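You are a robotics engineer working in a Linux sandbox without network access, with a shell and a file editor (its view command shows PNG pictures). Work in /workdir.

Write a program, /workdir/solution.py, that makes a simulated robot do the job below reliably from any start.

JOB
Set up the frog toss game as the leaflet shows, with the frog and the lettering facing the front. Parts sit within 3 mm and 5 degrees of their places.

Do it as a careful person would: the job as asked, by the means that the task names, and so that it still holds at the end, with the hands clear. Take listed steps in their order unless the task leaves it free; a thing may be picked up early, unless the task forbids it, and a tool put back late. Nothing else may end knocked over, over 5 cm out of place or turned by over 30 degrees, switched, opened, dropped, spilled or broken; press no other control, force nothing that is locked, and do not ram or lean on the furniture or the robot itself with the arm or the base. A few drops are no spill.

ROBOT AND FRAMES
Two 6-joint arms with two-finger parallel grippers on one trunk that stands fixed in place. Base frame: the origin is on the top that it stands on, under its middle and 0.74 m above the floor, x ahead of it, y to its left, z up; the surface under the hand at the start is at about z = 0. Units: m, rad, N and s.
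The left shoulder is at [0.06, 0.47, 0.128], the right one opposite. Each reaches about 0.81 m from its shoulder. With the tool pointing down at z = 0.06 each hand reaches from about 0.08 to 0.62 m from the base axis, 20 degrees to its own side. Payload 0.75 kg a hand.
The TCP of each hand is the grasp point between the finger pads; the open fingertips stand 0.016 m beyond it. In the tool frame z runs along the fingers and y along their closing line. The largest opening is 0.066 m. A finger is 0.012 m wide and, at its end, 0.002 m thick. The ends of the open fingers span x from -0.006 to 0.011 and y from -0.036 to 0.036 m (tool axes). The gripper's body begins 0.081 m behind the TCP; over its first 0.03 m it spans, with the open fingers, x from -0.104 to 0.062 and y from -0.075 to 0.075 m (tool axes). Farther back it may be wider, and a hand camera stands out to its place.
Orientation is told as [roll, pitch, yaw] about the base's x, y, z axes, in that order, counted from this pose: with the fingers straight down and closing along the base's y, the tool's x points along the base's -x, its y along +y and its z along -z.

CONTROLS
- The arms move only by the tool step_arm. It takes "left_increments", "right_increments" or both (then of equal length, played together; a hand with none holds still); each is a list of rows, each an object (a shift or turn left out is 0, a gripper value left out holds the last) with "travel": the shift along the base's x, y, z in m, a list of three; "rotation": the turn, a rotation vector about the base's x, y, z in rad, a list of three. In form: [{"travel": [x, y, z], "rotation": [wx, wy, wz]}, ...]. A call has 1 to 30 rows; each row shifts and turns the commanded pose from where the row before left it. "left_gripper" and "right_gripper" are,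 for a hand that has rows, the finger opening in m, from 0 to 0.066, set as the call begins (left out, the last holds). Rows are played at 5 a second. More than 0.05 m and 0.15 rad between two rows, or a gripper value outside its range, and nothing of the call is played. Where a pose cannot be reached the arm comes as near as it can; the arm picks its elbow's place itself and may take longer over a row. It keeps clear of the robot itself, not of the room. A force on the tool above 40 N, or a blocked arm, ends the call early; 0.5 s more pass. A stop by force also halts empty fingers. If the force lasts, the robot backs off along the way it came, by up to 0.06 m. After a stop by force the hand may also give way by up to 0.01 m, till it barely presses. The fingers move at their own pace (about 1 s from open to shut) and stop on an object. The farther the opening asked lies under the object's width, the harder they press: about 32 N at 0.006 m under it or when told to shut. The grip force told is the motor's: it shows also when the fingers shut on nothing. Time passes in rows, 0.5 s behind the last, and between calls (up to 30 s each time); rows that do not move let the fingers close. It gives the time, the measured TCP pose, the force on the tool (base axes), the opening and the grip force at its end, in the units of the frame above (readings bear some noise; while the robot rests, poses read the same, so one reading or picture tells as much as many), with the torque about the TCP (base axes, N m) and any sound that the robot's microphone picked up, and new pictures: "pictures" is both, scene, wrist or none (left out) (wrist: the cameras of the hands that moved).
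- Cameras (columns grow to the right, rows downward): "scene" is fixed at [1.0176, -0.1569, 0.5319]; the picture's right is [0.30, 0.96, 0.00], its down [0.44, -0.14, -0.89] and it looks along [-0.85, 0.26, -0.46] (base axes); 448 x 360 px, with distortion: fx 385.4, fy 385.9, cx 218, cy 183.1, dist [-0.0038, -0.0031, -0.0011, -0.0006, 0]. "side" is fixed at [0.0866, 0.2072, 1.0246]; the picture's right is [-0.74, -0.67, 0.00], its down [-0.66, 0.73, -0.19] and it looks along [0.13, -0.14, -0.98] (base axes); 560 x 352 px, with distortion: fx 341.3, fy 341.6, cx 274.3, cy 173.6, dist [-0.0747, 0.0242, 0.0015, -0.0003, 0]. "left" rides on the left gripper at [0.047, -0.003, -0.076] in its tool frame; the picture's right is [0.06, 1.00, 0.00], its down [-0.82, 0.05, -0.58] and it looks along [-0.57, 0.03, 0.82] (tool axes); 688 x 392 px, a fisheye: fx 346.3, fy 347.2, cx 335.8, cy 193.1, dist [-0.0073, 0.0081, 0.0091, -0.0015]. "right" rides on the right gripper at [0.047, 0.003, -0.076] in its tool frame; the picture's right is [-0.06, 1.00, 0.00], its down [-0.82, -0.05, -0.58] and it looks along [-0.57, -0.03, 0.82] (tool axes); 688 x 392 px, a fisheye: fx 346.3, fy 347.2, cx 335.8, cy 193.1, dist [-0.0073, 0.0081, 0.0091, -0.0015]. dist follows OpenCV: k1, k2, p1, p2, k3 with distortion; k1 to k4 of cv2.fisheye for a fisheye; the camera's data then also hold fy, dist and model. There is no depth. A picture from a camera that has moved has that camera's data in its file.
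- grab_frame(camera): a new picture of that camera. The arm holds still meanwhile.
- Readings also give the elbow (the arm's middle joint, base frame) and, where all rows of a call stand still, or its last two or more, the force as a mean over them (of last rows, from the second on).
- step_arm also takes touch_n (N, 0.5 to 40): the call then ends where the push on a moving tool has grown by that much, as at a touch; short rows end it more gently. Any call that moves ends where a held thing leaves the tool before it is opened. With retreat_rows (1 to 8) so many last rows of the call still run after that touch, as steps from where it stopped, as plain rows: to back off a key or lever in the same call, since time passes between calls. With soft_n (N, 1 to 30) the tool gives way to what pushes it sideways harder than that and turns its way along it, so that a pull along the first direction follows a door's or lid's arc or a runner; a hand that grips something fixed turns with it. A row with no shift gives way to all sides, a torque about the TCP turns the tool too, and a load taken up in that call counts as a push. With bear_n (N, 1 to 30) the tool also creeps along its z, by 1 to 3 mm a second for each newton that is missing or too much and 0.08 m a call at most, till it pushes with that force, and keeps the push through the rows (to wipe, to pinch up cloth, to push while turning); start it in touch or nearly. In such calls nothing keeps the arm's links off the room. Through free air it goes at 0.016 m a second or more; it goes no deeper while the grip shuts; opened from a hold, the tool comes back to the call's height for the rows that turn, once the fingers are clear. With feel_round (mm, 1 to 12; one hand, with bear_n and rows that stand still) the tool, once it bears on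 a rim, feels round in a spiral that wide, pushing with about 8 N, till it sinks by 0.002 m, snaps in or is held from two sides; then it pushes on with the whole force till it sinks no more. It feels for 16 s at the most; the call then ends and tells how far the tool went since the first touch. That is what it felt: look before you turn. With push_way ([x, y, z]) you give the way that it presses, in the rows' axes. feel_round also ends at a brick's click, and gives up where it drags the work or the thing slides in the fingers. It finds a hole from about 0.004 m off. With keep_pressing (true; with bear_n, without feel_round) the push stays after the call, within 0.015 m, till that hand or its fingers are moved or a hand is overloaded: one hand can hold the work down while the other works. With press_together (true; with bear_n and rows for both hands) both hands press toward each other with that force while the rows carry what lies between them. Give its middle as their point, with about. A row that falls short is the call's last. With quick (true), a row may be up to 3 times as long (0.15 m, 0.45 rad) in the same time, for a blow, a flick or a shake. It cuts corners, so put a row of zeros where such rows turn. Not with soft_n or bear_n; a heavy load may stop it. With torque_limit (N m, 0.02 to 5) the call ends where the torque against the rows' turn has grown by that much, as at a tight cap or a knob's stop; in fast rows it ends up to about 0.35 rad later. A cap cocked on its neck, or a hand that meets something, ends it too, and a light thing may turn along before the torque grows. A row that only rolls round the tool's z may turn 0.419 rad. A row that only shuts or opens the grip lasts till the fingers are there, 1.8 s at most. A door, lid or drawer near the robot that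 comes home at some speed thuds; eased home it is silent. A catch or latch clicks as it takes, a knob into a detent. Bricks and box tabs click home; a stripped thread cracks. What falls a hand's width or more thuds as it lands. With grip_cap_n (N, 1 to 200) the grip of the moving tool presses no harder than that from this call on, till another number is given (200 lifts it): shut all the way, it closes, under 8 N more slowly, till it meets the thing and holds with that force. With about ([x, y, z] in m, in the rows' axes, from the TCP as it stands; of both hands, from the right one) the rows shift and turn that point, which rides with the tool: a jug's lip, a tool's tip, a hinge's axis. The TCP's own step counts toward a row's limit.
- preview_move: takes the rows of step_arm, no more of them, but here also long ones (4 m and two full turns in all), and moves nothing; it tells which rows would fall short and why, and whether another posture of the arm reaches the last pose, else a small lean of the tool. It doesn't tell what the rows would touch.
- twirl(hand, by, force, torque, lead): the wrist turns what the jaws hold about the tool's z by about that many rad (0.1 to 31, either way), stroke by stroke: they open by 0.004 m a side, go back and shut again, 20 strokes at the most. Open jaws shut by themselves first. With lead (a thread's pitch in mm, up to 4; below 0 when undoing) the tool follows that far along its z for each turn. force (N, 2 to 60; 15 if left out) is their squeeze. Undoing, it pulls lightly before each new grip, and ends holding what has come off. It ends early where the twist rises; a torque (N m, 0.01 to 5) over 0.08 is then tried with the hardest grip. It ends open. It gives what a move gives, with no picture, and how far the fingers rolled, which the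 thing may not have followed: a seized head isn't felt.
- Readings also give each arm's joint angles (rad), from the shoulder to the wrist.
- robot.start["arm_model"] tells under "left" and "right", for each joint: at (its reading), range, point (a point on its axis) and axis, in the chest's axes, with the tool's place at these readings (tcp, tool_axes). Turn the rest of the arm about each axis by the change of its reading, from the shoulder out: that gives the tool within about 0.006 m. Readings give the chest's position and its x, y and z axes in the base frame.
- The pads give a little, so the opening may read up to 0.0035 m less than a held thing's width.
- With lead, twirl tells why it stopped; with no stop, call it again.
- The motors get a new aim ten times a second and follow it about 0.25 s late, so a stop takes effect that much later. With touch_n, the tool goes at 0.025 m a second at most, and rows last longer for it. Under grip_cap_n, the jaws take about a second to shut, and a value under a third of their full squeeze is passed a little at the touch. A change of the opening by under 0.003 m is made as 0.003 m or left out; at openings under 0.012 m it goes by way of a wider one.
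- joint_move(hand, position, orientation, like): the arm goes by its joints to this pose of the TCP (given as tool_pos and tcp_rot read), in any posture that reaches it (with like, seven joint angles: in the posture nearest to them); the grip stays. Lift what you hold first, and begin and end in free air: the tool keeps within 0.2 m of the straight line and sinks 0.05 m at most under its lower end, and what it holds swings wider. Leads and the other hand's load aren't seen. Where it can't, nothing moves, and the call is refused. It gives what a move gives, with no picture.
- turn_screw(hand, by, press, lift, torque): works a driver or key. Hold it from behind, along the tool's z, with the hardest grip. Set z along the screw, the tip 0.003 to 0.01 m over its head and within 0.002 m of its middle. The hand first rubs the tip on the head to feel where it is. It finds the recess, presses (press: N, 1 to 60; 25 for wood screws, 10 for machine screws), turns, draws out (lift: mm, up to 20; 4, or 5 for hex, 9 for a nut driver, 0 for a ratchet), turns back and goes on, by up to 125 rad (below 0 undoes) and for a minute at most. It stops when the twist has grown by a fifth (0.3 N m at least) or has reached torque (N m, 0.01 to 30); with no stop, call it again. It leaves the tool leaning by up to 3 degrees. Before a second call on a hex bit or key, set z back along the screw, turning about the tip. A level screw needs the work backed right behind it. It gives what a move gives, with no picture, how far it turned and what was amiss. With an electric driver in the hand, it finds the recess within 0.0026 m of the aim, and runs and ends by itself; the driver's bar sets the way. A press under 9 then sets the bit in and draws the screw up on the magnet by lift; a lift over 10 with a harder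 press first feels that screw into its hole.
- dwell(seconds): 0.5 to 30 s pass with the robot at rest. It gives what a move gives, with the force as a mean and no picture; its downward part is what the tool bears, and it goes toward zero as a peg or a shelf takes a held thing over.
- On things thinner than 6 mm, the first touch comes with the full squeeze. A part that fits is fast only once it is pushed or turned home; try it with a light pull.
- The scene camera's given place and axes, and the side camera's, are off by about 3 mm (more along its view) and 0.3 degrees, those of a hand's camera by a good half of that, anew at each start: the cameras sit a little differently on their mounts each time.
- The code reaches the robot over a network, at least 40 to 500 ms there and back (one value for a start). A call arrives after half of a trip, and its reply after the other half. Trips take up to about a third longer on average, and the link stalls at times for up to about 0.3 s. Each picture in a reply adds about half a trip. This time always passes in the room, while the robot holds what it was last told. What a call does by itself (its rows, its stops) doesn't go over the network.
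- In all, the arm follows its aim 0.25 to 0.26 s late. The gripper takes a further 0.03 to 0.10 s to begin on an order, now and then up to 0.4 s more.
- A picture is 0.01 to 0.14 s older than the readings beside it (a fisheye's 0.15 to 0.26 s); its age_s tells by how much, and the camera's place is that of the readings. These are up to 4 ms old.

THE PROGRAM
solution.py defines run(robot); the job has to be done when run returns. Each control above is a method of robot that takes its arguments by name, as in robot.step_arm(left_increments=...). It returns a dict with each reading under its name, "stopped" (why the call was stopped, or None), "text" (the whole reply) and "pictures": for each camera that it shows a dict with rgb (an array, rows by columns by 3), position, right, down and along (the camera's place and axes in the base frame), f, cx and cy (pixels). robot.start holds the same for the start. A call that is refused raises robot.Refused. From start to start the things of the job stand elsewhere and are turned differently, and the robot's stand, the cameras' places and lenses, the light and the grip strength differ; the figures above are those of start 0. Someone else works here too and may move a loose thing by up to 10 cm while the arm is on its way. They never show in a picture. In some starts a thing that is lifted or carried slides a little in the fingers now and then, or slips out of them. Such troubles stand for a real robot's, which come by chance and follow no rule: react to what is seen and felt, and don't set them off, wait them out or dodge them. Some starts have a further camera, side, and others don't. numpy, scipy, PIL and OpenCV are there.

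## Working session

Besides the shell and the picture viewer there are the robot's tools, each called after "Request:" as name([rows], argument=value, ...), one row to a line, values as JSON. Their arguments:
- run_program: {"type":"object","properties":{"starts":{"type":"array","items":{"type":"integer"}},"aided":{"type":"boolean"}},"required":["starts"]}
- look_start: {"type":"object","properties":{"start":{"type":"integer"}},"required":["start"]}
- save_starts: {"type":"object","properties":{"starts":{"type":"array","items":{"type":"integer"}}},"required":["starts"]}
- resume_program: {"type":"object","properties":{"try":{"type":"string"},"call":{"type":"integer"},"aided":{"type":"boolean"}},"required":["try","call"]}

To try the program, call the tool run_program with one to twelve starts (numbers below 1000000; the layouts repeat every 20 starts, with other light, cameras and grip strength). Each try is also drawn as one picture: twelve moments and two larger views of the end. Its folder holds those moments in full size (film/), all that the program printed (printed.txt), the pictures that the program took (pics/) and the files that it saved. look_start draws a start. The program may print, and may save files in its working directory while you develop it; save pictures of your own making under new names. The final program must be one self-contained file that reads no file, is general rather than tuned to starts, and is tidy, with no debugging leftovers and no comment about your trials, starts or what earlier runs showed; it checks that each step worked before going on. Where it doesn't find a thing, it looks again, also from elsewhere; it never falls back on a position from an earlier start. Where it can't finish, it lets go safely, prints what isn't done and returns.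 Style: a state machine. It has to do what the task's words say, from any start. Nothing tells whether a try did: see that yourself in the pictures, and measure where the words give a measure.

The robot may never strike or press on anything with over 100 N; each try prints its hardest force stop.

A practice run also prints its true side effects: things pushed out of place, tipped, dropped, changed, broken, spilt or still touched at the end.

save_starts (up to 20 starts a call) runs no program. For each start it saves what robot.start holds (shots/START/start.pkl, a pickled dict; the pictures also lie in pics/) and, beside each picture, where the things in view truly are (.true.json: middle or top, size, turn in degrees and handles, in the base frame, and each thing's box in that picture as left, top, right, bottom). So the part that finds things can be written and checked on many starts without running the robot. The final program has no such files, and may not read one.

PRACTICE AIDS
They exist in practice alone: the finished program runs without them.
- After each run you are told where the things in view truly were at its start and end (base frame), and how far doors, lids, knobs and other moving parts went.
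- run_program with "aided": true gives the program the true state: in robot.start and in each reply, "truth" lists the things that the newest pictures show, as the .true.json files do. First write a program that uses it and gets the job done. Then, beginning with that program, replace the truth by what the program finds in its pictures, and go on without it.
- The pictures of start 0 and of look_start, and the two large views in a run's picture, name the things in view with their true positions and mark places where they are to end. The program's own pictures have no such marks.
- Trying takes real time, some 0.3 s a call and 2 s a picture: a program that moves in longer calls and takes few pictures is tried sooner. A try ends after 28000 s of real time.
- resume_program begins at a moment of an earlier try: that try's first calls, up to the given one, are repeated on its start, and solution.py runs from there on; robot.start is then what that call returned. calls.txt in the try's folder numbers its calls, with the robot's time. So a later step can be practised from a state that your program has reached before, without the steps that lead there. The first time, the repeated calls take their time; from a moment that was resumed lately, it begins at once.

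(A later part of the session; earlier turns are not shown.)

```bash
cd /workdir && cat src/job.py src/hands.py
```

```text
# ---------------------------------------------------------------- the job, as a state machine

class Job:
    """Each state is a method that returns the next one; any trouble leads to recover."""

    PATIENCE = 12
    AWKWARD = 6

    def __init__(self, robot):
        self.parts = parts_in_order()
        self.table, holders = Thing("game table", TABLE), holders_of(self.parts)
        self.rig = Rig(robot, [self.table, Thing("leaflet", LEAFLET), *holders, *self.parts])
        self.scout = Scout(self.rig, self.parts, holders)
        self.planner = Planner(self.rig.room)
        self.hands = Hands(self.rig, self.scout)
        self.part, self.views, self.twin, self.opening = None, [], None, None
        self.stage, self.trouble, self.inspected = self.calibrate, None, False
        self.troubles = self.picks = self.misses = self.inspections = 0

    def run(self):
        state = self.calibrate
        while state:
            self.rig.note("STATE", state.__name__, self.part and self.part.name)
            try:
                state = state()
            except Exception as trouble:
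                print("Trouble:", trouble)
                self.rig.note("TROUBLE", trouble)
                self.trouble, state = trouble, self.recover

    @property
    def arm(self):
        """The arm that holds the part in work, if any does."""
        return self.rig.holder(self.part)

    def in_place(self, part):
        """Whether a part sits in one of the places that are free for it, which it then keeps."""
        for place in self.free_places(part):
            if part.sits_in(self.table.T @ place):
                part.place, part.seated = place, True
        return part.seated

    def free_places(self, part):
        return [place for place in part.places if not any(other.seated and other.place is place for other in self.parts)]

    def can_place(self):
        """Whether the hand that holds the part should put it in; notes which way round, and how wide to open."""
        arm = self.arm
        cost, twin, self.opening = (a[0] for a in self.planner.placing(arm, self.part, arm.grasp[None], np.array([arm.width])))
        self.twin = self.part.twins[twin]
        self.rig.note("placing", cost)
        return cost < self.AWKWARD + self.picks and self.misses < 2

    def calibrate(self):
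        self.views = Calibration(self.rig).run()
        return self.survey

    def survey(self):
        self.stage = self.survey
        self.scout.survey(self.views)
        return self.choose

    def choose(self):
        """Turn to the first step that isn't done; of two like parts the first goes to the farther place."""
        self.part = part = next((part for part in self.parts if not part.seated), None)
        self.stage, self.troubles, self.picks = self.find, 0, 0
        if part is None:
            return self.finish if self.inspected else self.inspect
        if self.inspections > 3:
            return self.give_up
        start = part.last_seen if part.T is None else part.centre
        part.place = max(self.free_places(part), key=lambda place: norm(apply(self.table.T, place[:3, 3]) - start))
        return self.find

    def find(self):
        self.views = self.scout.find(self.part)
        if self.arm:
            return self.carry if self.can_place() else self.pick
        return self.choose if self.in_place(self.part) else self.pick

    def pick(self):
        """Take the part from where it lies, or from the hand that offers it."""
        part = self.part
        self.picks, self.inspected = self.picks + 1, False
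        if self.picks > self.PATIENCE:
            return self.give_up
        for choice in self.planner.picks(part, self.scout.free_arms(part.centre)):
            self.rig.note("choice", choice.arm.side, choice.width, choice.opening, choice.cost, 1000 * apply(choice.grasp, BITE), choice.grasp[:3, 2])
            try:
                view = self.hands.reach_for(part, choice)
                break
            except NoWay:
                continue
        else:
            raise Trouble(f"there is no way to take the {part.name}")
        # Should this grasp fail, others are tried before it is again.
        part.costs[norm(apply(part.grasps, BITE) - apply(choice.grasp, BITE)) < 0.001] += 0.2
        part.costs[np.abs(part.grasps - choice.grasp).max((1, 2)) < 1e-6] += 0.5
        if not self.scout.refit(part, [view] + self.views, spread(0.004, 0.1), 0.62 - 0.01 * self.troubles):
            raise Trouble(f"the {part.name} is no longer where it was")
        self.hands.take(part, choice)
        self.misses = 0
        if not self.scout.refit(part, [self.rig.look(self.arm)], share=0.55):
            self.hands.clear(self.arm, part.body.radius)
            return self.offer
        return self.carry

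    def carry(self):
        if not self.can_place():
            return self.offer
        arm, part = self.arm, self.part
        above = moved(self.table.T @ pose(part.lead_in) @ part.place @ self.twin, (part.depth + 0.02) * UP)
        self.misses += 1
        self.rig.go(arm, arm.solve(above @ arm.grasp))
        return self.insert

    def offer(self):
        """Hold the part out for the other hand to look at, and to take if need be."""
        arm, part, planner = self.arm, self.part, self.planner
        giver, other = Choice(arm, arm.grasp, arm.width, arm.width), self.rig.room.other(arm)
        meeting = planner.meeting(part, giver, planner.takers(other, part)) or planner.meeting(part, giver, planner.takers(other, part, False))
        posture = meeting[0] if meeting else planner.showing(part, giver)
        if posture is None:
            raise Trouble(f"there is no room to hold out the {part.name}")
        self.rig.go(arm, posture)
        return self.find

    def insert(self):
        self.hands.watch(self.arm, self.table.T @ self.part.place @ self.twin, 0.4 * (self.troubles > 0))
        self.hands.insert(self.arm, self.twin)
        return self.release

    def release(self):
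        """Let go and check the step; in doubt, look at the part more closely."""
        arm, part = self.arm, self.part
        self.hands.release(arm, self.opening)
        seen = self.scout.refit(part, self.hands.both_views(arm), spread(0.002, 0.03))
        self.rig.note("placed", part.name, 1000 * twist(part.T, self.table.T @ part.place @ self.twin))
        return self.choose if seen and self.in_place(part) else self.find

    def set_down(self):
        tool = self.planner.resting_place(self.arm)
        if tool is None:
            raise Trouble(f"there is no room to set down the {self.part.name}")
        self.hands.set_down(self.arm, tool)
        return self.find

    def inspect(self):
        """Look over the finished game; a part that isn't seen in its place is taken up again."""
        self.stage = self.inspect
        points = np.vstack([apply(part.T, part.points[::8]) for part in self.parts])
        front = -self.table.T[:3, 1]
        views = self.scout.anchor(self.scout.look_round(points, 0.25, 3, lambda toward: 2 * np.minimum(toward[:, 2], 0.75) + 0.5 * toward @ front, self.parts))
        for part in self.parts:
            part.seated = False
            if self.scout.refit(part, best_views(views, apply(part.T, part.points), 3, [part.name]) or views, spread(0.002, 0.03), 0.52):
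                self.in_place(part)
        self.inspected, self.inspections = True, self.inspections + 1
        return self.choose

    def find_table(self):
        self.scout.find_table()
        return self.carry if self.arm else self.stage

    def recover(self):
        """Draw the hands clear, then look again at what the trouble concerned."""
        self.troubles += 1
        if self.troubles > self.PATIENCE:
            return self.give_up
        lost = self.part is not None and self.part.T is None
        for arm in sorted(self.rig.arms, key=lambda arm: arm.load is not None):
            if self.rig.room.gap(arm, arm.goal)[0] < 0.02 or lost and not arm.aim_known:
                self.hands.clear(arm, 0.07 if lost else 0.04)
        if isinstance(self.trouble, TableMoved):
            return self.find_table
        if self.arm:
            return self.set_down if self.troubles % 5 == 0 else self.offer
        return self.stage

    def give_up(self):
        """Lay down what is held, and say what is left to do."""
        for step in (self.set_down, lambda: self.hands.release(self.arm, WIDE)):
            try:
                if self.arm:
                    step()
            except (Trouble, self.rig.robot.Refused) as trouble:
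                print("Trouble:", trouble)
        print("Not done:", ", ".join(part.name for part in self.parts if not part.seated) or "the last look over the game")
        return self.withdraw

    def finish(self):
        print("The frog toss game is set up.")
        return self.withdraw

    def withdraw(self):
        for arm in self.rig.arms:
            try:
                self.rig.park(arm)
            except (Trouble, self.rig.robot.Refused) as trouble:
                print("Trouble:", trouble)


def run(robot):
    Job(robot).run()


# ---------------------------------------------------------------- taking parts and putting them in

class Hands:
    """The moves that touch a part."""

    def __init__(self, rig, scout):
        self.rig, self.room, self.scout, self.table = rig, rig.room, scout, scout.table

    def reach_for(self, part, choice):
        """Bring the open fingers before a part, and return the hand's view from there."""
        rig, arm = self.rig, choice.arm
        rig.grip(arm, min(choice.opening, arm.opening))
        view = rig.go(arm, arm.solve(part.T @ choice.grasp @ pose(-BACK_OFF * UP)), choice.opening, look=True)
        view.doubt = spread(0.0003, 0.0015)
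        return view

    def close_on(self, part, choice):
        """Move the fingers round a part and shut them; returns the grasp that they then have."""
        rig, arm = self.rig, choice.arm
        G = part.T @ choice.grasp
        for back, tolerance in ((0.016, 0.0015), (0, 0.001)):
            rig.line(arm, G @ pose(-back * UP))
            miss = rig.settle(arm, G @ pose(-back * UP), tolerance, BITE, 4)
        rig.grip(arm, 0)
        rig.note("closed", part.name, miss, choice.width, arm.opening, 1000 * twist(arm.tool, G))
        if not choice.width - 0.0045 < arm.opening < choice.width + 0.003:
            rig.grip(arm, choice.opening)
            self.back_off(arm)
            raise Trouble(f"the fingers did not close on the {part.name} as they should")
        # The fingers centre the part and square it up; along their faces it stays where it was.
        off = twist(inv(G) @ arm.tool, np.eye(4)) * [1, 0, 1, 0, 1, 0]
        return choice.grasp @ pose(off[:3], rot(off[3:]))

    def take(self, part, choice):
        """Take a part from where it lies, or from the other hand."""
        arm, giver = choice.arm, self.room.other(choice.arm)
        arm.grasp, arm.width = self.close_on(part, choice), choice.width
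        arm.load, part.untouched = part, False
        if giver.load:
            self.release(giver, min(giver.width + 0.012, WIDE))
        else:
            self.rig.line(arm, moved(arm.at(arm.goal), LIFT * UP), 0.005)

    def release(self, arm, opening):
        arm.load = None
        self.rig.grip(arm, opening)
        self.back_off(arm)

    def back_off(self, arm):
        self.rig.line(arm, arm.at(arm.goal) @ pose(-BACK_OFF * UP))

    def clear(self, arm, distance=0.04):
        """Draw a hand out into free air: up with a part, else backward, or any way that brings it no nearer to anything."""
        start = arm.at(arm.goal)
        first = UP if arm.load else -start[:3, 2]
        least = min(self.room.gap(arm, arm.goal)[0], 0.02) - 0.001
        if arm.load and least < 0.001:
            # A part that touches something may stand in a slot.
            self.rig.line(arm, moved(start, 0.025 * UP), 0.005)
            start, least = arm.at(arm.goal), min(self.room.gap(arm, arm.goal)[0], 0.02) - 0.001
        for way in [first, *sorted(ball(30), key=lambda way: -way @ (first + UP))[:15]]:
            Q = arm.solve(moved(np.array([start] * 5), np.outer(np.linspace(0.2, 1, 5) * distance, way)))
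            if self.room.gap(arm, Q).min() >= least:
                try:
                    return self.rig.line(arm, moved(start, distance * way), 0.005)
                except NoWay:
                    continue

    def set_down(self, arm, tool):
        self.rig.go(arm, arm.solve(moved(tool, LIFT * UP)))
        self.rig.line(arm, tool, 0.004)
        self.release(arm, min(arm.width + 0.012, WIDE))

    def both_views(self, arm):
        return self.scout.anchor([self.rig.look(hand) for hand in (self.room.other(arm), arm)])

    def measure(self, arm):
        """Find the table and a held part in new pictures of both hands."""
        part, views = arm.load, self.both_views(arm)
        if not (self.scout.refit(part, views) or self.scout.search(part, views) and self.scout.refit(part, views, share=0.56)):
            raise Trouble(f"the {part.name} is not seen in the hand")

    def watch(self, arm, T, whim):
        """Bring the other hand's camera where it sees the table and the foot of a held part on its way to pose T."""
        part = arm.load
        points = apply(moved(T, (part.depth + 0.003) * UP), part.body.skin(0.007))
        points = points[points[:, 2] < TOP + 0.06]
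        points = points[::1 + len(points) // 400]
        cloth = apply(self.table.T, TABLE.cloth[::7] + 0.003 * UP)
        cloth = cloth[np.argsort(norm(cloth - T[:3, 3]))[:250]][::250 // min(250, len(points) // 2)]
        own = unit((arm.tool @ arm.mount)[:3, 3] - T[:3, 3])
        reach, lean = 0.115 + 0.6 * part.body.radius, whim * self.room.random.normal(size=3)

        def liking(toward, Q):
            return norm(np.cross(toward, own)) - 1.5 * np.abs(toward[:, 2] - 0.6) - np.abs(np.abs(toward @ T[:3, 1]) - 0.65) + toward @ lean

        self.rig.observe(self.room.other(arm), np.vstack([points, cloth]), reach + np.array([0, 0.04, 0.09]), liking, [part], 0.5)

    def insert(self, arm, twin):
        """Lower a part until it is in. The same stroke is repeated, each time aimed off by what it last missed."""
        rig, part = self.rig, arm.load
        aim_off, stray = np.zeros(6), np.zeros(3)
        feet = pose(part.feet.mean(0))

        def place():
            return moved(self.table.T @ part.place @ twin, stray)

        def tool(height):
            return moved(place() @ feet, aim_off[:3] + height * UP, aim_off[3:]) @ inv(feet) @ arm.grasp

        def heights():
            return (apply(part.T, part.feet) - apply(place(), part.feet))[:, 2]

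        def show(tag):
            miss = (apply(part.T, part.feet) - apply(place(), part.feet)) @ self.table.T[:3, :3]
            rig.note(tag, 1000 * miss.ravel(), 1000 * twist(part.T, place())[3:], "F", arm.force)

        self.measure(arm)
        show("above")
        # Every joint comes in from the same side each time, so that its friction holds it back alike.
        run_up = arm.solve(moved(tool(part.depth + 0.01), self.table.T[:3, :3] @ part.lead_in / 3)) - arm.solve(tool(part.depth + 0.004))
        run_up = np.copysign(np.maximum(np.abs(run_up), 0.005), run_up)
        for attempt in range(10):
            low = 0.005 if attempt == 0 else -0.006
            if attempt:
                rig.line(arm, moved(arm.at(arm.goal), (part.depth + 0.003 - height) * UP), 0.004)
            start = arm.solve(tool(part.depth + 0.004 + max(low, 0)))
            rig.drive({arm: [*np.linspace(arm.goal, start + run_up, 4)[1:], start + run_up, start + run_up / 2, start]})
            height = part.depth + low
            rig.line(arm, tool(height), 0.002)
            self.measure(arm)
            show("probe")
            if heights().max() < part.depth - 0.003:
                break
            miss = twist(part.T @ feet, moved(place() @ feet, height * UP))
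            touching = heights().min() < part.depth + 0.0007
            aim_off -= miss * ([0.7, 0.7, 0, 0, 0, 0.7] if touching else [0.8, 0.8, 1, 0.8, 0.8, 0.8])
            if norm(aim_off[:3]) > 0.02 or norm(aim_off[3:]) > 0.15:
                raise Trouble(f"the {part.name} does not follow the hand")
            if attempt > 1 and touching and norm(miss[:2]) < 0.0008:
                # It stands where the pictures say it should go in, so feel round that place.
                stray = 0.0012 * Rz(2.4 * attempt)[0]
        else:
            raise Trouble(f"the {part.name} did not go in")
        rig.line(arm, tool(-0.002), 0.002)
        self.measure(arm)
        show("down")
        if heights().max() > part.depth - 0.006:
            raise Trouble(f"the {part.name} did not go down")
```

```bash
cd /workdir && cat src/scout.py src/rig.py
```

```text
# ---------------------------------------------------------------- finding things

def best_views(views, P, count, skip=()):
    rated = [view.sees(P, skip).mean() / (0.15 + norm(view.camera[:3, 3] - P.mean(0))) for view in views]
    return [views[k] for k in np.argsort(rated)[::-1][:count] if rated[k] > 0.3]


def held_pose(arm):
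    """A held part's likely pose and its covariance: it shifts along the fingers' faces and turns between them."""
    G, play = arm.grasp, 1
    if arm.load.paint == RED and arm.width < 0.012:
        # A wall that is pinched by its faces lies flat between the fingers.
        R = rot(np.cross(G[:3, 1], np.sign(G[1, 1]) * Y)) @ G[:3, :3]
        G, play = pose(apply(G, BITE) * [1, 0, 1] - R @ BITE, R), 0.4
    T, R = arm.tool @ inv(G), arm.tool[:3, :3]
    J = np.block([[R, np.cross(R.T, T[:3, 3] - apply(arm.tool, BITE)).T], [np.zeros((3, 3)), R]])
    return T, J @ spread([0.002, 0.001 * play, 0.002], [0.03 * play, 0.07, 0.03 * play]) @ J.T


class Holder(Thing):
    """A board, and the parts that come standing on it with their poses there."""

    def __init__(self, name, body, slots, height, pixel):
        super().__init__(name, body)
        self.slots, self.height, self.pixel = slots, height, pixel
        self.paint = slots[0][0].paint

    @property
    def members(self):
        return [(part, T) for part, T in self.slots if part.untouched]

    def loaded(self):
        pieces = [(self.body, np.eye(4))] + [(part.body, T) for part, T in self.members]
        return Body([(paint, apply(T, corners)) for piece, T in pieces for paint, corners in piece.hulls], step=0.004)


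def holders_of(parts):
    hoops = [part for part in parts if part.body is HOOP]
    walls = [part for part in parts if part.paint == RED]
    return [Holder("wall board", RACK, [(wall, flat(x, 0, np.pi / 2, 0.0268)) for wall, x in zip(walls, (-0.05, 0, 0.05))], 0.06, 0.008),
            Holder("target board", BOARD, [(hoop, flat(0.0425, y, 0, 0.023)) for hoop, y in zip(hoops, (0.005, 0.09))], 0.05, 0.004)]


class Scout:
    """Finds the things on the desk with the hand cameras."""

    # Stretches of the desk to look over: middle and half size.
    FIRST_LOOK = [((0.27, -0.24, 0.02), (0.14, 0.1)), ((0.46, -0.22, 0.02), (0.1, 0.12)), ((0.58, -0.01, 0.13), (0.05, 0.15)),
                  ((0.58, 0.18, 0.13), (0.05, 0.15)), ((0.32, 0.31, 0.06), (0.13, 0.07))]
    EVERYWHERE = [((x, y, 0.03), (0.1, 0.1)) for y in (-0.36, -0.12, 0.12, 0.36) for x in (0.18, 0.42)]
    TURNS = Rotation.random(1500, random_state=0).as_matrix()

    def __init__(self, rig, parts, holders):
        self.rig, self.room, self.parts, self.holders = rig, rig.room, parts, holders
        self.table, self.leaflet = self.room.things["game table"], self.room.things["leaflet"]

    # Taking pictures

    def free_arms(self, point):
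        return sorted((arm for arm in self.rig.arms if not arm.load), key=lambda arm: norm(arm.shoulder - point))

    def sweep(self, stretches):
        views, lean = [], 0.3 * self.room.random.normal(size=3) * (stretches is not self.FIRST_LOOK)
        for (x, y, z), (a, b) in stretches:
            points = np.stack(grid(np.linspace(x - a, x + a, 4), np.linspace(y - b, y + b, 4), [z]), 1)
            wanted = 1.5 * unit([-1, 0, 0.7]) if z > 0.1 else UP + lean
            for arm in self.free_arms(points.mean(0)):
                view = self.rig.observe(arm, points, (0.3, 0.36), lambda toward, Q: toward @ wanted)
                if view:
                    views.append(view)
                    break
        return views

    def look_round(self, points, reach, count, liking, skip=()):
        """Pictures of some points from different sides, the newest first; liking rates the directions."""
        views, used = [], []

        def with_novelty(toward, Q):
            return liking(toward) + (1.2 * np.minimum(norm(toward[:, None] - used).min(1), 1) if used else 0)

        for arm in self.free_arms(points.mean(0)):
            while len(views) < count:
                view = self.rig.observe(arm, points, (reach, reach + 0.04), with_novelty, skip)
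                if view is None:
                    break
                views.insert(0, view)
                used.append(unit(view.camera[:3, 3] - points.mean(0)))
        return views

    def look_down_on(self, spot, size):
        points = np.stack(grid(*(np.linspace(c - size, c + size, 5) for c in spot[:2]), [0]), 1)
        points[:, 2] = np.minimum(self.room.heights(points), 0.15) + 0.015
        lean = 0.3 * self.room.random.normal(size=3)
        return self.look_round(points, 0.2 + size, 3, lambda toward: 4 * np.minimum(toward[:, 2], 0.85) + toward @ lean)

    def close_views(self, part, whim=0.0):
        """Pictures of a part from near by, of a wall from before its faces; whim varies the choice."""
        lean = whim * self.room.random.normal(size=3)

        def liking(toward):
            facing = np.minimum(np.abs(toward @ part.T[:3, 1]), 0.6) if part.paint == RED else 0
            return np.minimum(toward[:, 2], 0.7) + 2.5 * facing + toward @ lean

        return self.look_round(apply(part.T, part.points), 0.115 + part.body.radius, 2 if part.paint == RED else 3, liking, [part])

    # The table, the leaflet and the boards

    def survey(self, views):
        """Find the leaflet and the boards, and roughly where the parts are."""
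        for stretches in (self.FIRST_LOOK, self.EVERYWHERE):
            views = views + self.sweep(stretches)
            for thing in [self.leaflet] + self.holders:
                if thing.T is None:
                    (self.find_leaflet if thing is self.leaflet else self.find_holder)(thing, self.rig.furnish(views))
            if all(thing.T is not None for thing in [self.leaflet] + self.holders):
                break
        else:
            raise Trouble("the leaflet or a board was not found")
        del self.room.fixed["unseen"]
        for part in self.parts:
            if part.T is None:
                part.last_seen = self.holders[1].centre
                self.search(part, views, part.last_seen)

    def find_leaflet(self, leaflet, views):
        views = best_views(views, np.stack(grid([0.55, 0.62], np.linspace(-0.15, 0.3, 6), [0.06, 0.16]), 1), 6)
        seeds = planar(np.arange(0.48, 0.8, 0.03), np.arange(-0.25, 0.4, 0.03), np.radians(np.arange(-130, -49, 10)))
        poses, scores = search(leaflet_pictures(), seeds, np.array([0.015, 0.015, 0, 0, 0, 0.08]), views, 0.008, count=3)
        if scores[0] > 5e-4:
            leaflet.T = poses[0]

    def find_holder(self, holder, views):
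        """Search pictures for a board with the parts that still stand on it."""
        points = np.vstack([apply(T, part.body.skin(holder.pixel, holder.paint)) for part, T in holder.members])
        middle, near, loaded = points.mean(0) * [1, 1, 0], np.arange(-0.06, 0.061, 0.02), holder.loaded()
        for view in views:
            for thing in [holder] + [part for part, _ in holder.members]:
                view.room.pop(thing.name, None)
        for spot in spots(views, holder.paint, [holder.height])[:8]:
            some = best_views(views, spot + ball(20) * [0.07, 0.07, 0.02], 4)
            if not some:
                continue
            seeds = planar(spot[0] + near, spot[1] + near, np.arange(24) * np.pi / 12) @ pose(-middle)
            poses = search([(holder.paint, points)], seeds, np.array([0.012, 0.012, 0, 0, 0, 0.13]), some, holder.pixel, count=4)[0]
            poses = [*poses, *(poses @ pose(middle, Rz(np.pi)) @ pose(-middle))]
            best = max((fit(loaded, T, spread([0.01, 0.01, 0.001], [0.005, 0.005, 0.1]), some) for T in poses), key=lambda f: f.share)
            self.rig.note("holder", holder.name, best.share)
            if best.good(0.62):
                holder.T = best.T
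                for part, T in holder.members:
                    part.T = holder.T @ T
                return True
        return False

    def put_table(self, T):
        for part in self.parts:
            if part.seated:
                part.T = T @ inv(self.table.T) @ part.T
        self.table.T = T

    def find_table(self):
        """Find the game table anew after it has been moved."""
        views, was, found = self.look_down_on(self.table.centre, 0.12), self.table.T, []
        for T in [was] + [T for view in views for T in table_guesses(view, was, np.arange(-4, 5))[:3]]:
            self.put_table(flat(*T[:2, 3], yaw_of(T), TOP))
            found.append(fit(TABLE, self.table.T, spread([0.01, 0.01, 1e-4], [1e-4, 1e-4, 0.05]), self.rig.furnish(views),
                             self.table.name, (20, 12, 8, 5, 3, 3)))
        best = max(found, key=lambda result: result.merit)
        self.rig.note("find table", [f.share for f in found], best.matched, 1000 * twist(best.T, was))
        self.put_table(best.T if best.good(0.6, 100) else was)
        if not best.good(0.6, 100):
            raise TableMoved("the game table was not found")

    def anchor(self, views):
        """Correct the cameras' poses, and the table's, by what pictures show of the table."""
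        doubt = spread([0.001, 0.001, 1e-4], [1e-4, 1e-4, 0.003])
        found = fit(TABLE, self.table.T, doubt, self.rig.furnish(views), self.table.name, (8, 5, 3, 3))
        self.rig.note("table", found.share, found.matched, 1000 * twist(found.T, self.table.T))
        if found.expected.sum() < 40:
            return views
        if not found.good(0.4, 16):
            raise TableMoved("the game table is no longer where it was")
        self.put_table(found.T)
        firmness = np.linalg.inv(found.covariance)
        for k, view in enumerate(views, 1):
            view.camera = found.cameras[k - 1]
            view.doubt = np.linalg.inv(firmness[6 * k:6 * k + 6, 6 * k:6 * k + 6])
        return views

    # The parts

    def home(self, part):
        """The pose of a part in its place on the table, once it has been on its way there."""
        return None if part.untouched or part.place is None else self.table.T @ part.place

    def guesses(self, part, views, near):
        """Likely poses of a part, in batches, each with the views that show it best."""
        skip, arm = [part.name], self.rig.holder(part)
        pixel = 0.003 if part.body.radius < 0.08 else 0.008
        layers = [(paint, part.body.skin(pixel, paint)) for paint in ((WHITE, STEEL) if part.body is WHEEL else [part.paint])]
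        if arm:
            x, z, turn = grid(*[np.array([-4, 0, 4]) * pixel] * 2, np.arange(-12, 12) * np.pi / 12)
            seeds = arm.tool @ pose(BITE + np.stack([x, 0 * x, z], 1), Ry(turn)) @ pose(-BITE) @ inv(arm.grasp)
            yield [part.T, *search(layers, seeds, np.repeat([1.5 * pixel, 0.15], 3), views, pixel, skip, part.twins)[0]], views
            return
        for T in (part.T, self.home(part)):
            some = [] if T is None else best_views(views, apply(T, part.points), 3, skip)
            if some:
                yield [T], some
        if part.body is WHEEL:
            round_it = np.arange(-0.126, 0.127, 0.014)
            for middle in [near] + sorted((np.array(m) for m, _ in self.EVERYWHERE), key=lambda m: norm(m - near)):
                seeds = planar(middle[0] + round_it, middle[1] + round_it, np.arange(12) * np.pi / 12)
                seeds[:, 2, 3] = self.room.heights(seeds[:, :3, 3], [part]) + WHEEL.high[2]
                seeds = seeds[seeds[:, 2, 3] < 0.13]
                some = best_views(views, seeds[::37, :3, 3] + 0.01 * UP, 3, skip) if len(seeds) else []
                if some:
                    yield search(layers, seeds, np.array([0.007, 0.007, 0.002, 0.1, 0.1, 0.15]), some, pixel, skip, part.twins, 10)[0], some
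        else:
            places = spots(views, part.paint, (0.012, 0.03, 0.05, 0.072, 0.1), skip)
            for spot in places[:2] + sorted(places[2:10], key=lambda spot: norm((spot - near)[:2]))[:4]:
                some = best_views(views, spot + ball(20) * 0.4 * part.body.radius * [1, 1, 0.3], 3, skip)
                if some:
                    seeds = pose(spot, self.TURNS) @ pose(-layers[0][1].mean(0))
                    yield search(layers, seeds, np.repeat([2.7 * pixel, 0.35], 3), some, pixel, skip, part.twins)[0], some

    def search(self, part, views, near=None):
        """Look for a part in any pose; it takes the best one found, which a closer look has to confirm."""
        found, arm = [], self.rig.holder(part)
        for poses, some in self.guesses(part, self.rig.furnish(views), near):
            for T in poses:
                result = fit(part.body, T, spread(0.005, 0.2), some, part.name)
                if part.body.distance(apply(inv(result.T) @ arm.tool, BITE[None])) < 0.008 if arm else self.room.could_lie(part, result.T):
                    found.append(result)
            if any(result.good(0.75, 120) for result in found):
                break
        best = max((result for result in found if result.good(0.55 if arm else 0.42, 20)), key=lambda result: result.merit, default=None)
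        self.rig.note("search", part.name, best and [best.share, best.matched, 1000 * apply(best.T, part.body.middle), 10 * best.T[2, :3]])
        if best:
            self.rig.put(part, best.T)
        return best is not None

    def refit(self, part, views, doubt=None, share=0.62):
        """Fit a part where it should be; the first view is the newest, and has to agree as well."""
        arm = self.rig.holder(part)
        T, doubt = (part.T, doubt) if doubt is not None else held_pose(arm) if arm else (part.T, spread(0.004, 0.1))
        result = fit(part.body, T, doubt, self.rig.furnish(views), part.name)
        if result.share < 0.78:
            wider = fit(part.body, T, 9 * doubt, views, part.name, (24, 16, 12, 8, 5, 3, 3))
            result = wider if wider.share > result.share + 0.05 and wider.merit > result.merit else result
        self.rig.note("refit", part.name, result.share, result.matched, result.expected, 1000 * twist(result.T, part.T))
        if not result.good(share) or result.matched[0] < (share - 0.12) * result.expected[0] - 5:
            return False
        if not arm and not self.room.could_lie(part, result.T):
            return False
        self.rig.put(part, result.T)
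        if part.body is BACK and self.front_showing(part, views) < -20:
            self.rig.put(part, part.T @ pose(R=Rz(np.pi)))
        return True

    def front_showing(self, part, views):
        """Above 0 if the pictures show the back wall's lettering on its front or none on its back, else below."""
        vote = 0
        for view in views:
            side = unit(apply(inv(part.T), view.camera[:3, 3]) - LETTERING.mean(0))[1]
            if abs(side) > 0.3:
                P = apply(part.T, LETTERING + 0.0046 * np.sign(side) * Y)
                colours = sample(view.rgb, view.pixels(P[view.sees(P, [part.name])]))
                yellow, red = (np.count_nonzero(likeness(colours, paint) > 0.5) for paint in (YELLOW, RED))
                self.rig.note("lettering", side, yellow, red, len(colours))
                vote -= np.sign(side) * (yellow - 0.1 * red) * (yellow + red > 0.5 * len(LETTERING))
        return vote

    def look_for(self, part, attempt):
        """Look for a part that isn't where it was: round that place and all over the desk by turns."""
        views = self.sweep(self.EVERYWHERE) if attempt % 3 == 2 else self.look_down_on(part.last_seen, 0.06 + part.body.radius)
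        boards = [holder for holder in self.holders if part in dict(holder.members)]
        return bool(views) and (any(self.find_holder(board, views) for board in boards) or self.search(part, views, part.last_seen))

    def find(self, part):
        """Learn a part's pose from close views, which are returned; look further afield if it isn't where it was."""
        for attempt in range(6):
            if part.T is None and not self.look_for(part, attempt):
                continue
            views, seen = self.close_views(part, 0.4 * (attempt > 0)), part.centre
            if views and not self.rig.holder(part) and self.table.body.distance(apply(inv(self.table.T), [seen * [1, 1, 0]])) < 0.01:
                self.anchor(views)
            share = 0.62 - 0.02 * attempt
            if views and self.refit(part, views, share=share):
                return views
            boarded = any(part in dict(holder.members) for holder in self.holders) and attempt == 0
            if views and not boarded and self.search(part, views, seen):
                # In its place a part stands in the walls' shade, so it will do that no other pose fits better.
                at_home = self.home(part) is not None and part.sits_in(self.home(part))
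                if norm(part.centre - seen) < 0.02 and self.refit(part, views, share=0.45 if at_home else share):
                    return views
            elif not self.rig.holder(part):
                part.lose()
        raise Trouble(f"the {part.name} was not found")


# ---------------------------------------------------------------- moving and looking

class Rig:
    """Drives the arms and takes pictures, and keeps the room up to date."""

    def __init__(self, robot, things):
        self.robot = robot
        self.arms = [Arm(side, robot.start) for side in ("left", "right")]
        self.room = Room(self.arms, things)

    def read(self, reply):
        for arm in self.arms:
            arm.read(reply)
            if arm.load:
                arm.load.T = arm.tool @ inv(arm.grasp)

    def view(self, arm, rgb):
        """A picture of a hand's camera, taken as the arms now stand."""
        view = View(rgb, arm.lens, arm.tool @ arm.mount, arm.blind())
        view.arm, view.reading = arm, arm.reading
        view.robot = self.room.other(arm).solids()
        return self.furnish([view])[0]

    def furnish(self, views):
        """Tell views where things are now known to stand."""
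        for view in views:
            view.room = {**self.room.solids(), **view.robot}
            view.room.pop("unseen", None)
        return views

    def holder(self, thing):
        """The arm that holds a thing, or None."""
        return next((arm for arm in self.arms if arm.load and arm.load is thing), None)

    def put(self, thing, T):
        """Take note of a thing's pose, also in the hand that holds it."""
        thing.T, arm = T, self.holder(thing)
        if arm:
            arm.grasp = inv(T) @ arm.tool

    def take_aim(self, arm):
        """Make the controller's aim known again; the hand has to be in free air."""
        aim = arm.aim_for(arm.q, 0)
        T = arm.as_drawn(aim)
        try:
            self.read(self.robot.joint_move(
                hand=arm.side, position=T[:3, 3].tolist(), like=np.insert(aim * arm.signs, 2, 0).tolist(),
                orientation=Rotation.from_matrix(T[:3, :3] @ TOOL_DOWN).as_euler("xyz").tolist()))
            arm.aim = aim
        except self.robot.Refused:
            pass
        arm.aim_known = True

    def drive(self, paths, grips=None, look=False):
        """Play joint paths {arm: postures}, set openings {arm: m}; with look, return each moved hand's view."""
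        rows = {arm: arm.rows(path) for arm, path in paths.items()}
        n = max(1, max(map(len, rows.values())) + 2 * look)
        rows = {arm: r + [{}] * (n - len(r)) for arm, r in rows.items()}
        calls = np.array_split(np.arange(n), (n + 29) // 30)
        for call in calls:
            order = {arm.side + "_increments": [r[k] for k in call] for arm, r in rows.items()}
            order.update({arm.side + "_gripper": float(opening) for arm, opening in (grips or {}).items()})
            if look and call is calls[-1]:
                order["pictures"] = "wrist"
            reply = self.robot.step_arm(**order)
            self.read(reply)
            self.check(reply, paths)
        return [self.view(arm, reply["pictures"][arm.side]["rgb"]) for arm in paths] if look else None

    def check(self, reply, moving):
        """Raise Trouble if a move was cut short or a hand has lost its part."""
        trouble = reply["stopped"] or next((line for line in reply["text"].splitlines() if "out of reach" in line), "")
        if trouble:
            for arm in moving:
                arm.lose_aim()
        for arm in self.arms:
            if arm.load and (f"{arm.side} hand): the held thing left" in trouble or arm.opening < min(0.001, arm.width - 0.004)):
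                part, arm.load, arm.aim_known = arm.load, None, False
                part.lose()
                raise Trouble(f"the {part.name} slipped out of the {arm.side} hand")
        if trouble:
            raise Trouble(trouble)

    def grip(self, arm, opening):
        if abs(opening - arm.opening) > 0.001:
            self.drive({arm: []}, {arm: opening})

    def look(self, arm):
        return self.view(arm, self.robot.grab_frame(camera=arm.side)["pictures"][arm.side]["rgb"])

    def rest_posture(self, arm):
        side = np.sign(arm.shoulder[1])
        return arm.solve(pose((0.25, 0.4 * side, 0.3), Rz(-0.3 * side) @ TOOL_DOWN))

    def path(self, arm, goal):
        """Rows' postures of a free way to a goal; an empty other hand makes way if it has to."""
        corners = self.room.route(arm, goal)
        other = self.room.other(arm)
        if corners is None and not other.load and norm(other.goal - self.rest_posture(other)) > 0.01:
            way_out = self.room.route(other, self.rest_posture(other))
            if way_out is not None:
                self.drive({other: timed(other, way_out, 0.04)})
                corners = self.room.route(arm, goal)
        if corners is None:
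            corners = self.room.route(arm, goal, margin=0.012)
        if corners is None:
            raise NoWay(f"no free way for the {arm.side} hand")
        return timed(arm, corners, 0.03 if arm.load else 0.04)

    def go(self, arm, goal, opening=None, look=False):
        """Travel through free air; the fingers go to an opening on the way."""
        if not arm.aim_known and self.room.gap(arm, arm.q)[0] > 0.02:
            self.take_aim(arm)
        was = arm.opening
        arm.opening = max(was, opening or 0)
        try:
            path = self.path(arm, goal)
        finally:
            arm.opening = was
        arm.trim *= 0.5
        views = self.drive({arm: path}, None if opening is None else {arm: opening}, look=look)
        return views[0] if look else None

    def observe(self, arm, points, distances, liking, skip=(), dip=0.35):
        """Go where the open hand's camera sees some points well; its view, or None if it can't get there."""
        for q in self.room.viewpoints(arm, points, distances, liking, skip, not self.room.other(arm).load, dip=dip):
            try:
                return self.go(arm, q, WIDE, look=True)
            except NoWay:
                continue
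        return None

    def park(self, arm):
        if norm(arm.goal - self.rest_posture(arm)) > 0.01:
            self.go(arm, self.rest_posture(arm))

    def line(self, arm, T, pace=0.008):
        """Move the tool straight to a pose."""
        start = arm.at(arm.goal)
        change = twist(T, start)
        n = int(max(norm(change[:3]), 0.2 * norm(change[3:])) / pace) + 1
        path = arm.solve(between(start, T, np.arange(1, n + 1) / n))
        if arm.slack(path).min() < -0.09 or np.abs(np.diff([arm.goal, *path], axis=0)).max() > 0.4:
            raise NoWay(f"the {arm.side} hand can't move straight there")
        self.drive({arm: path})

    def settle(self, arm, T, tolerance, point=(0, 0, 0), tries=6):
        """Nudge the joints until a point of the tool is within a tolerance of where pose T puts it."""
        q = arm.solve(T)
        for attempt in range(tries + 1):
            miss = max(norm(apply(T, point) - apply(arm.tool, point)), 0.08 * angle(T, arm.tool))
            if miss < tolerance or attempt == tries:
                return miss
            arm.trim += 0.6 * np.clip(arm.goal - arm.q, -0.02, 0.02) * np.abs(arm.way)
            self.drive({arm: [q]})
```

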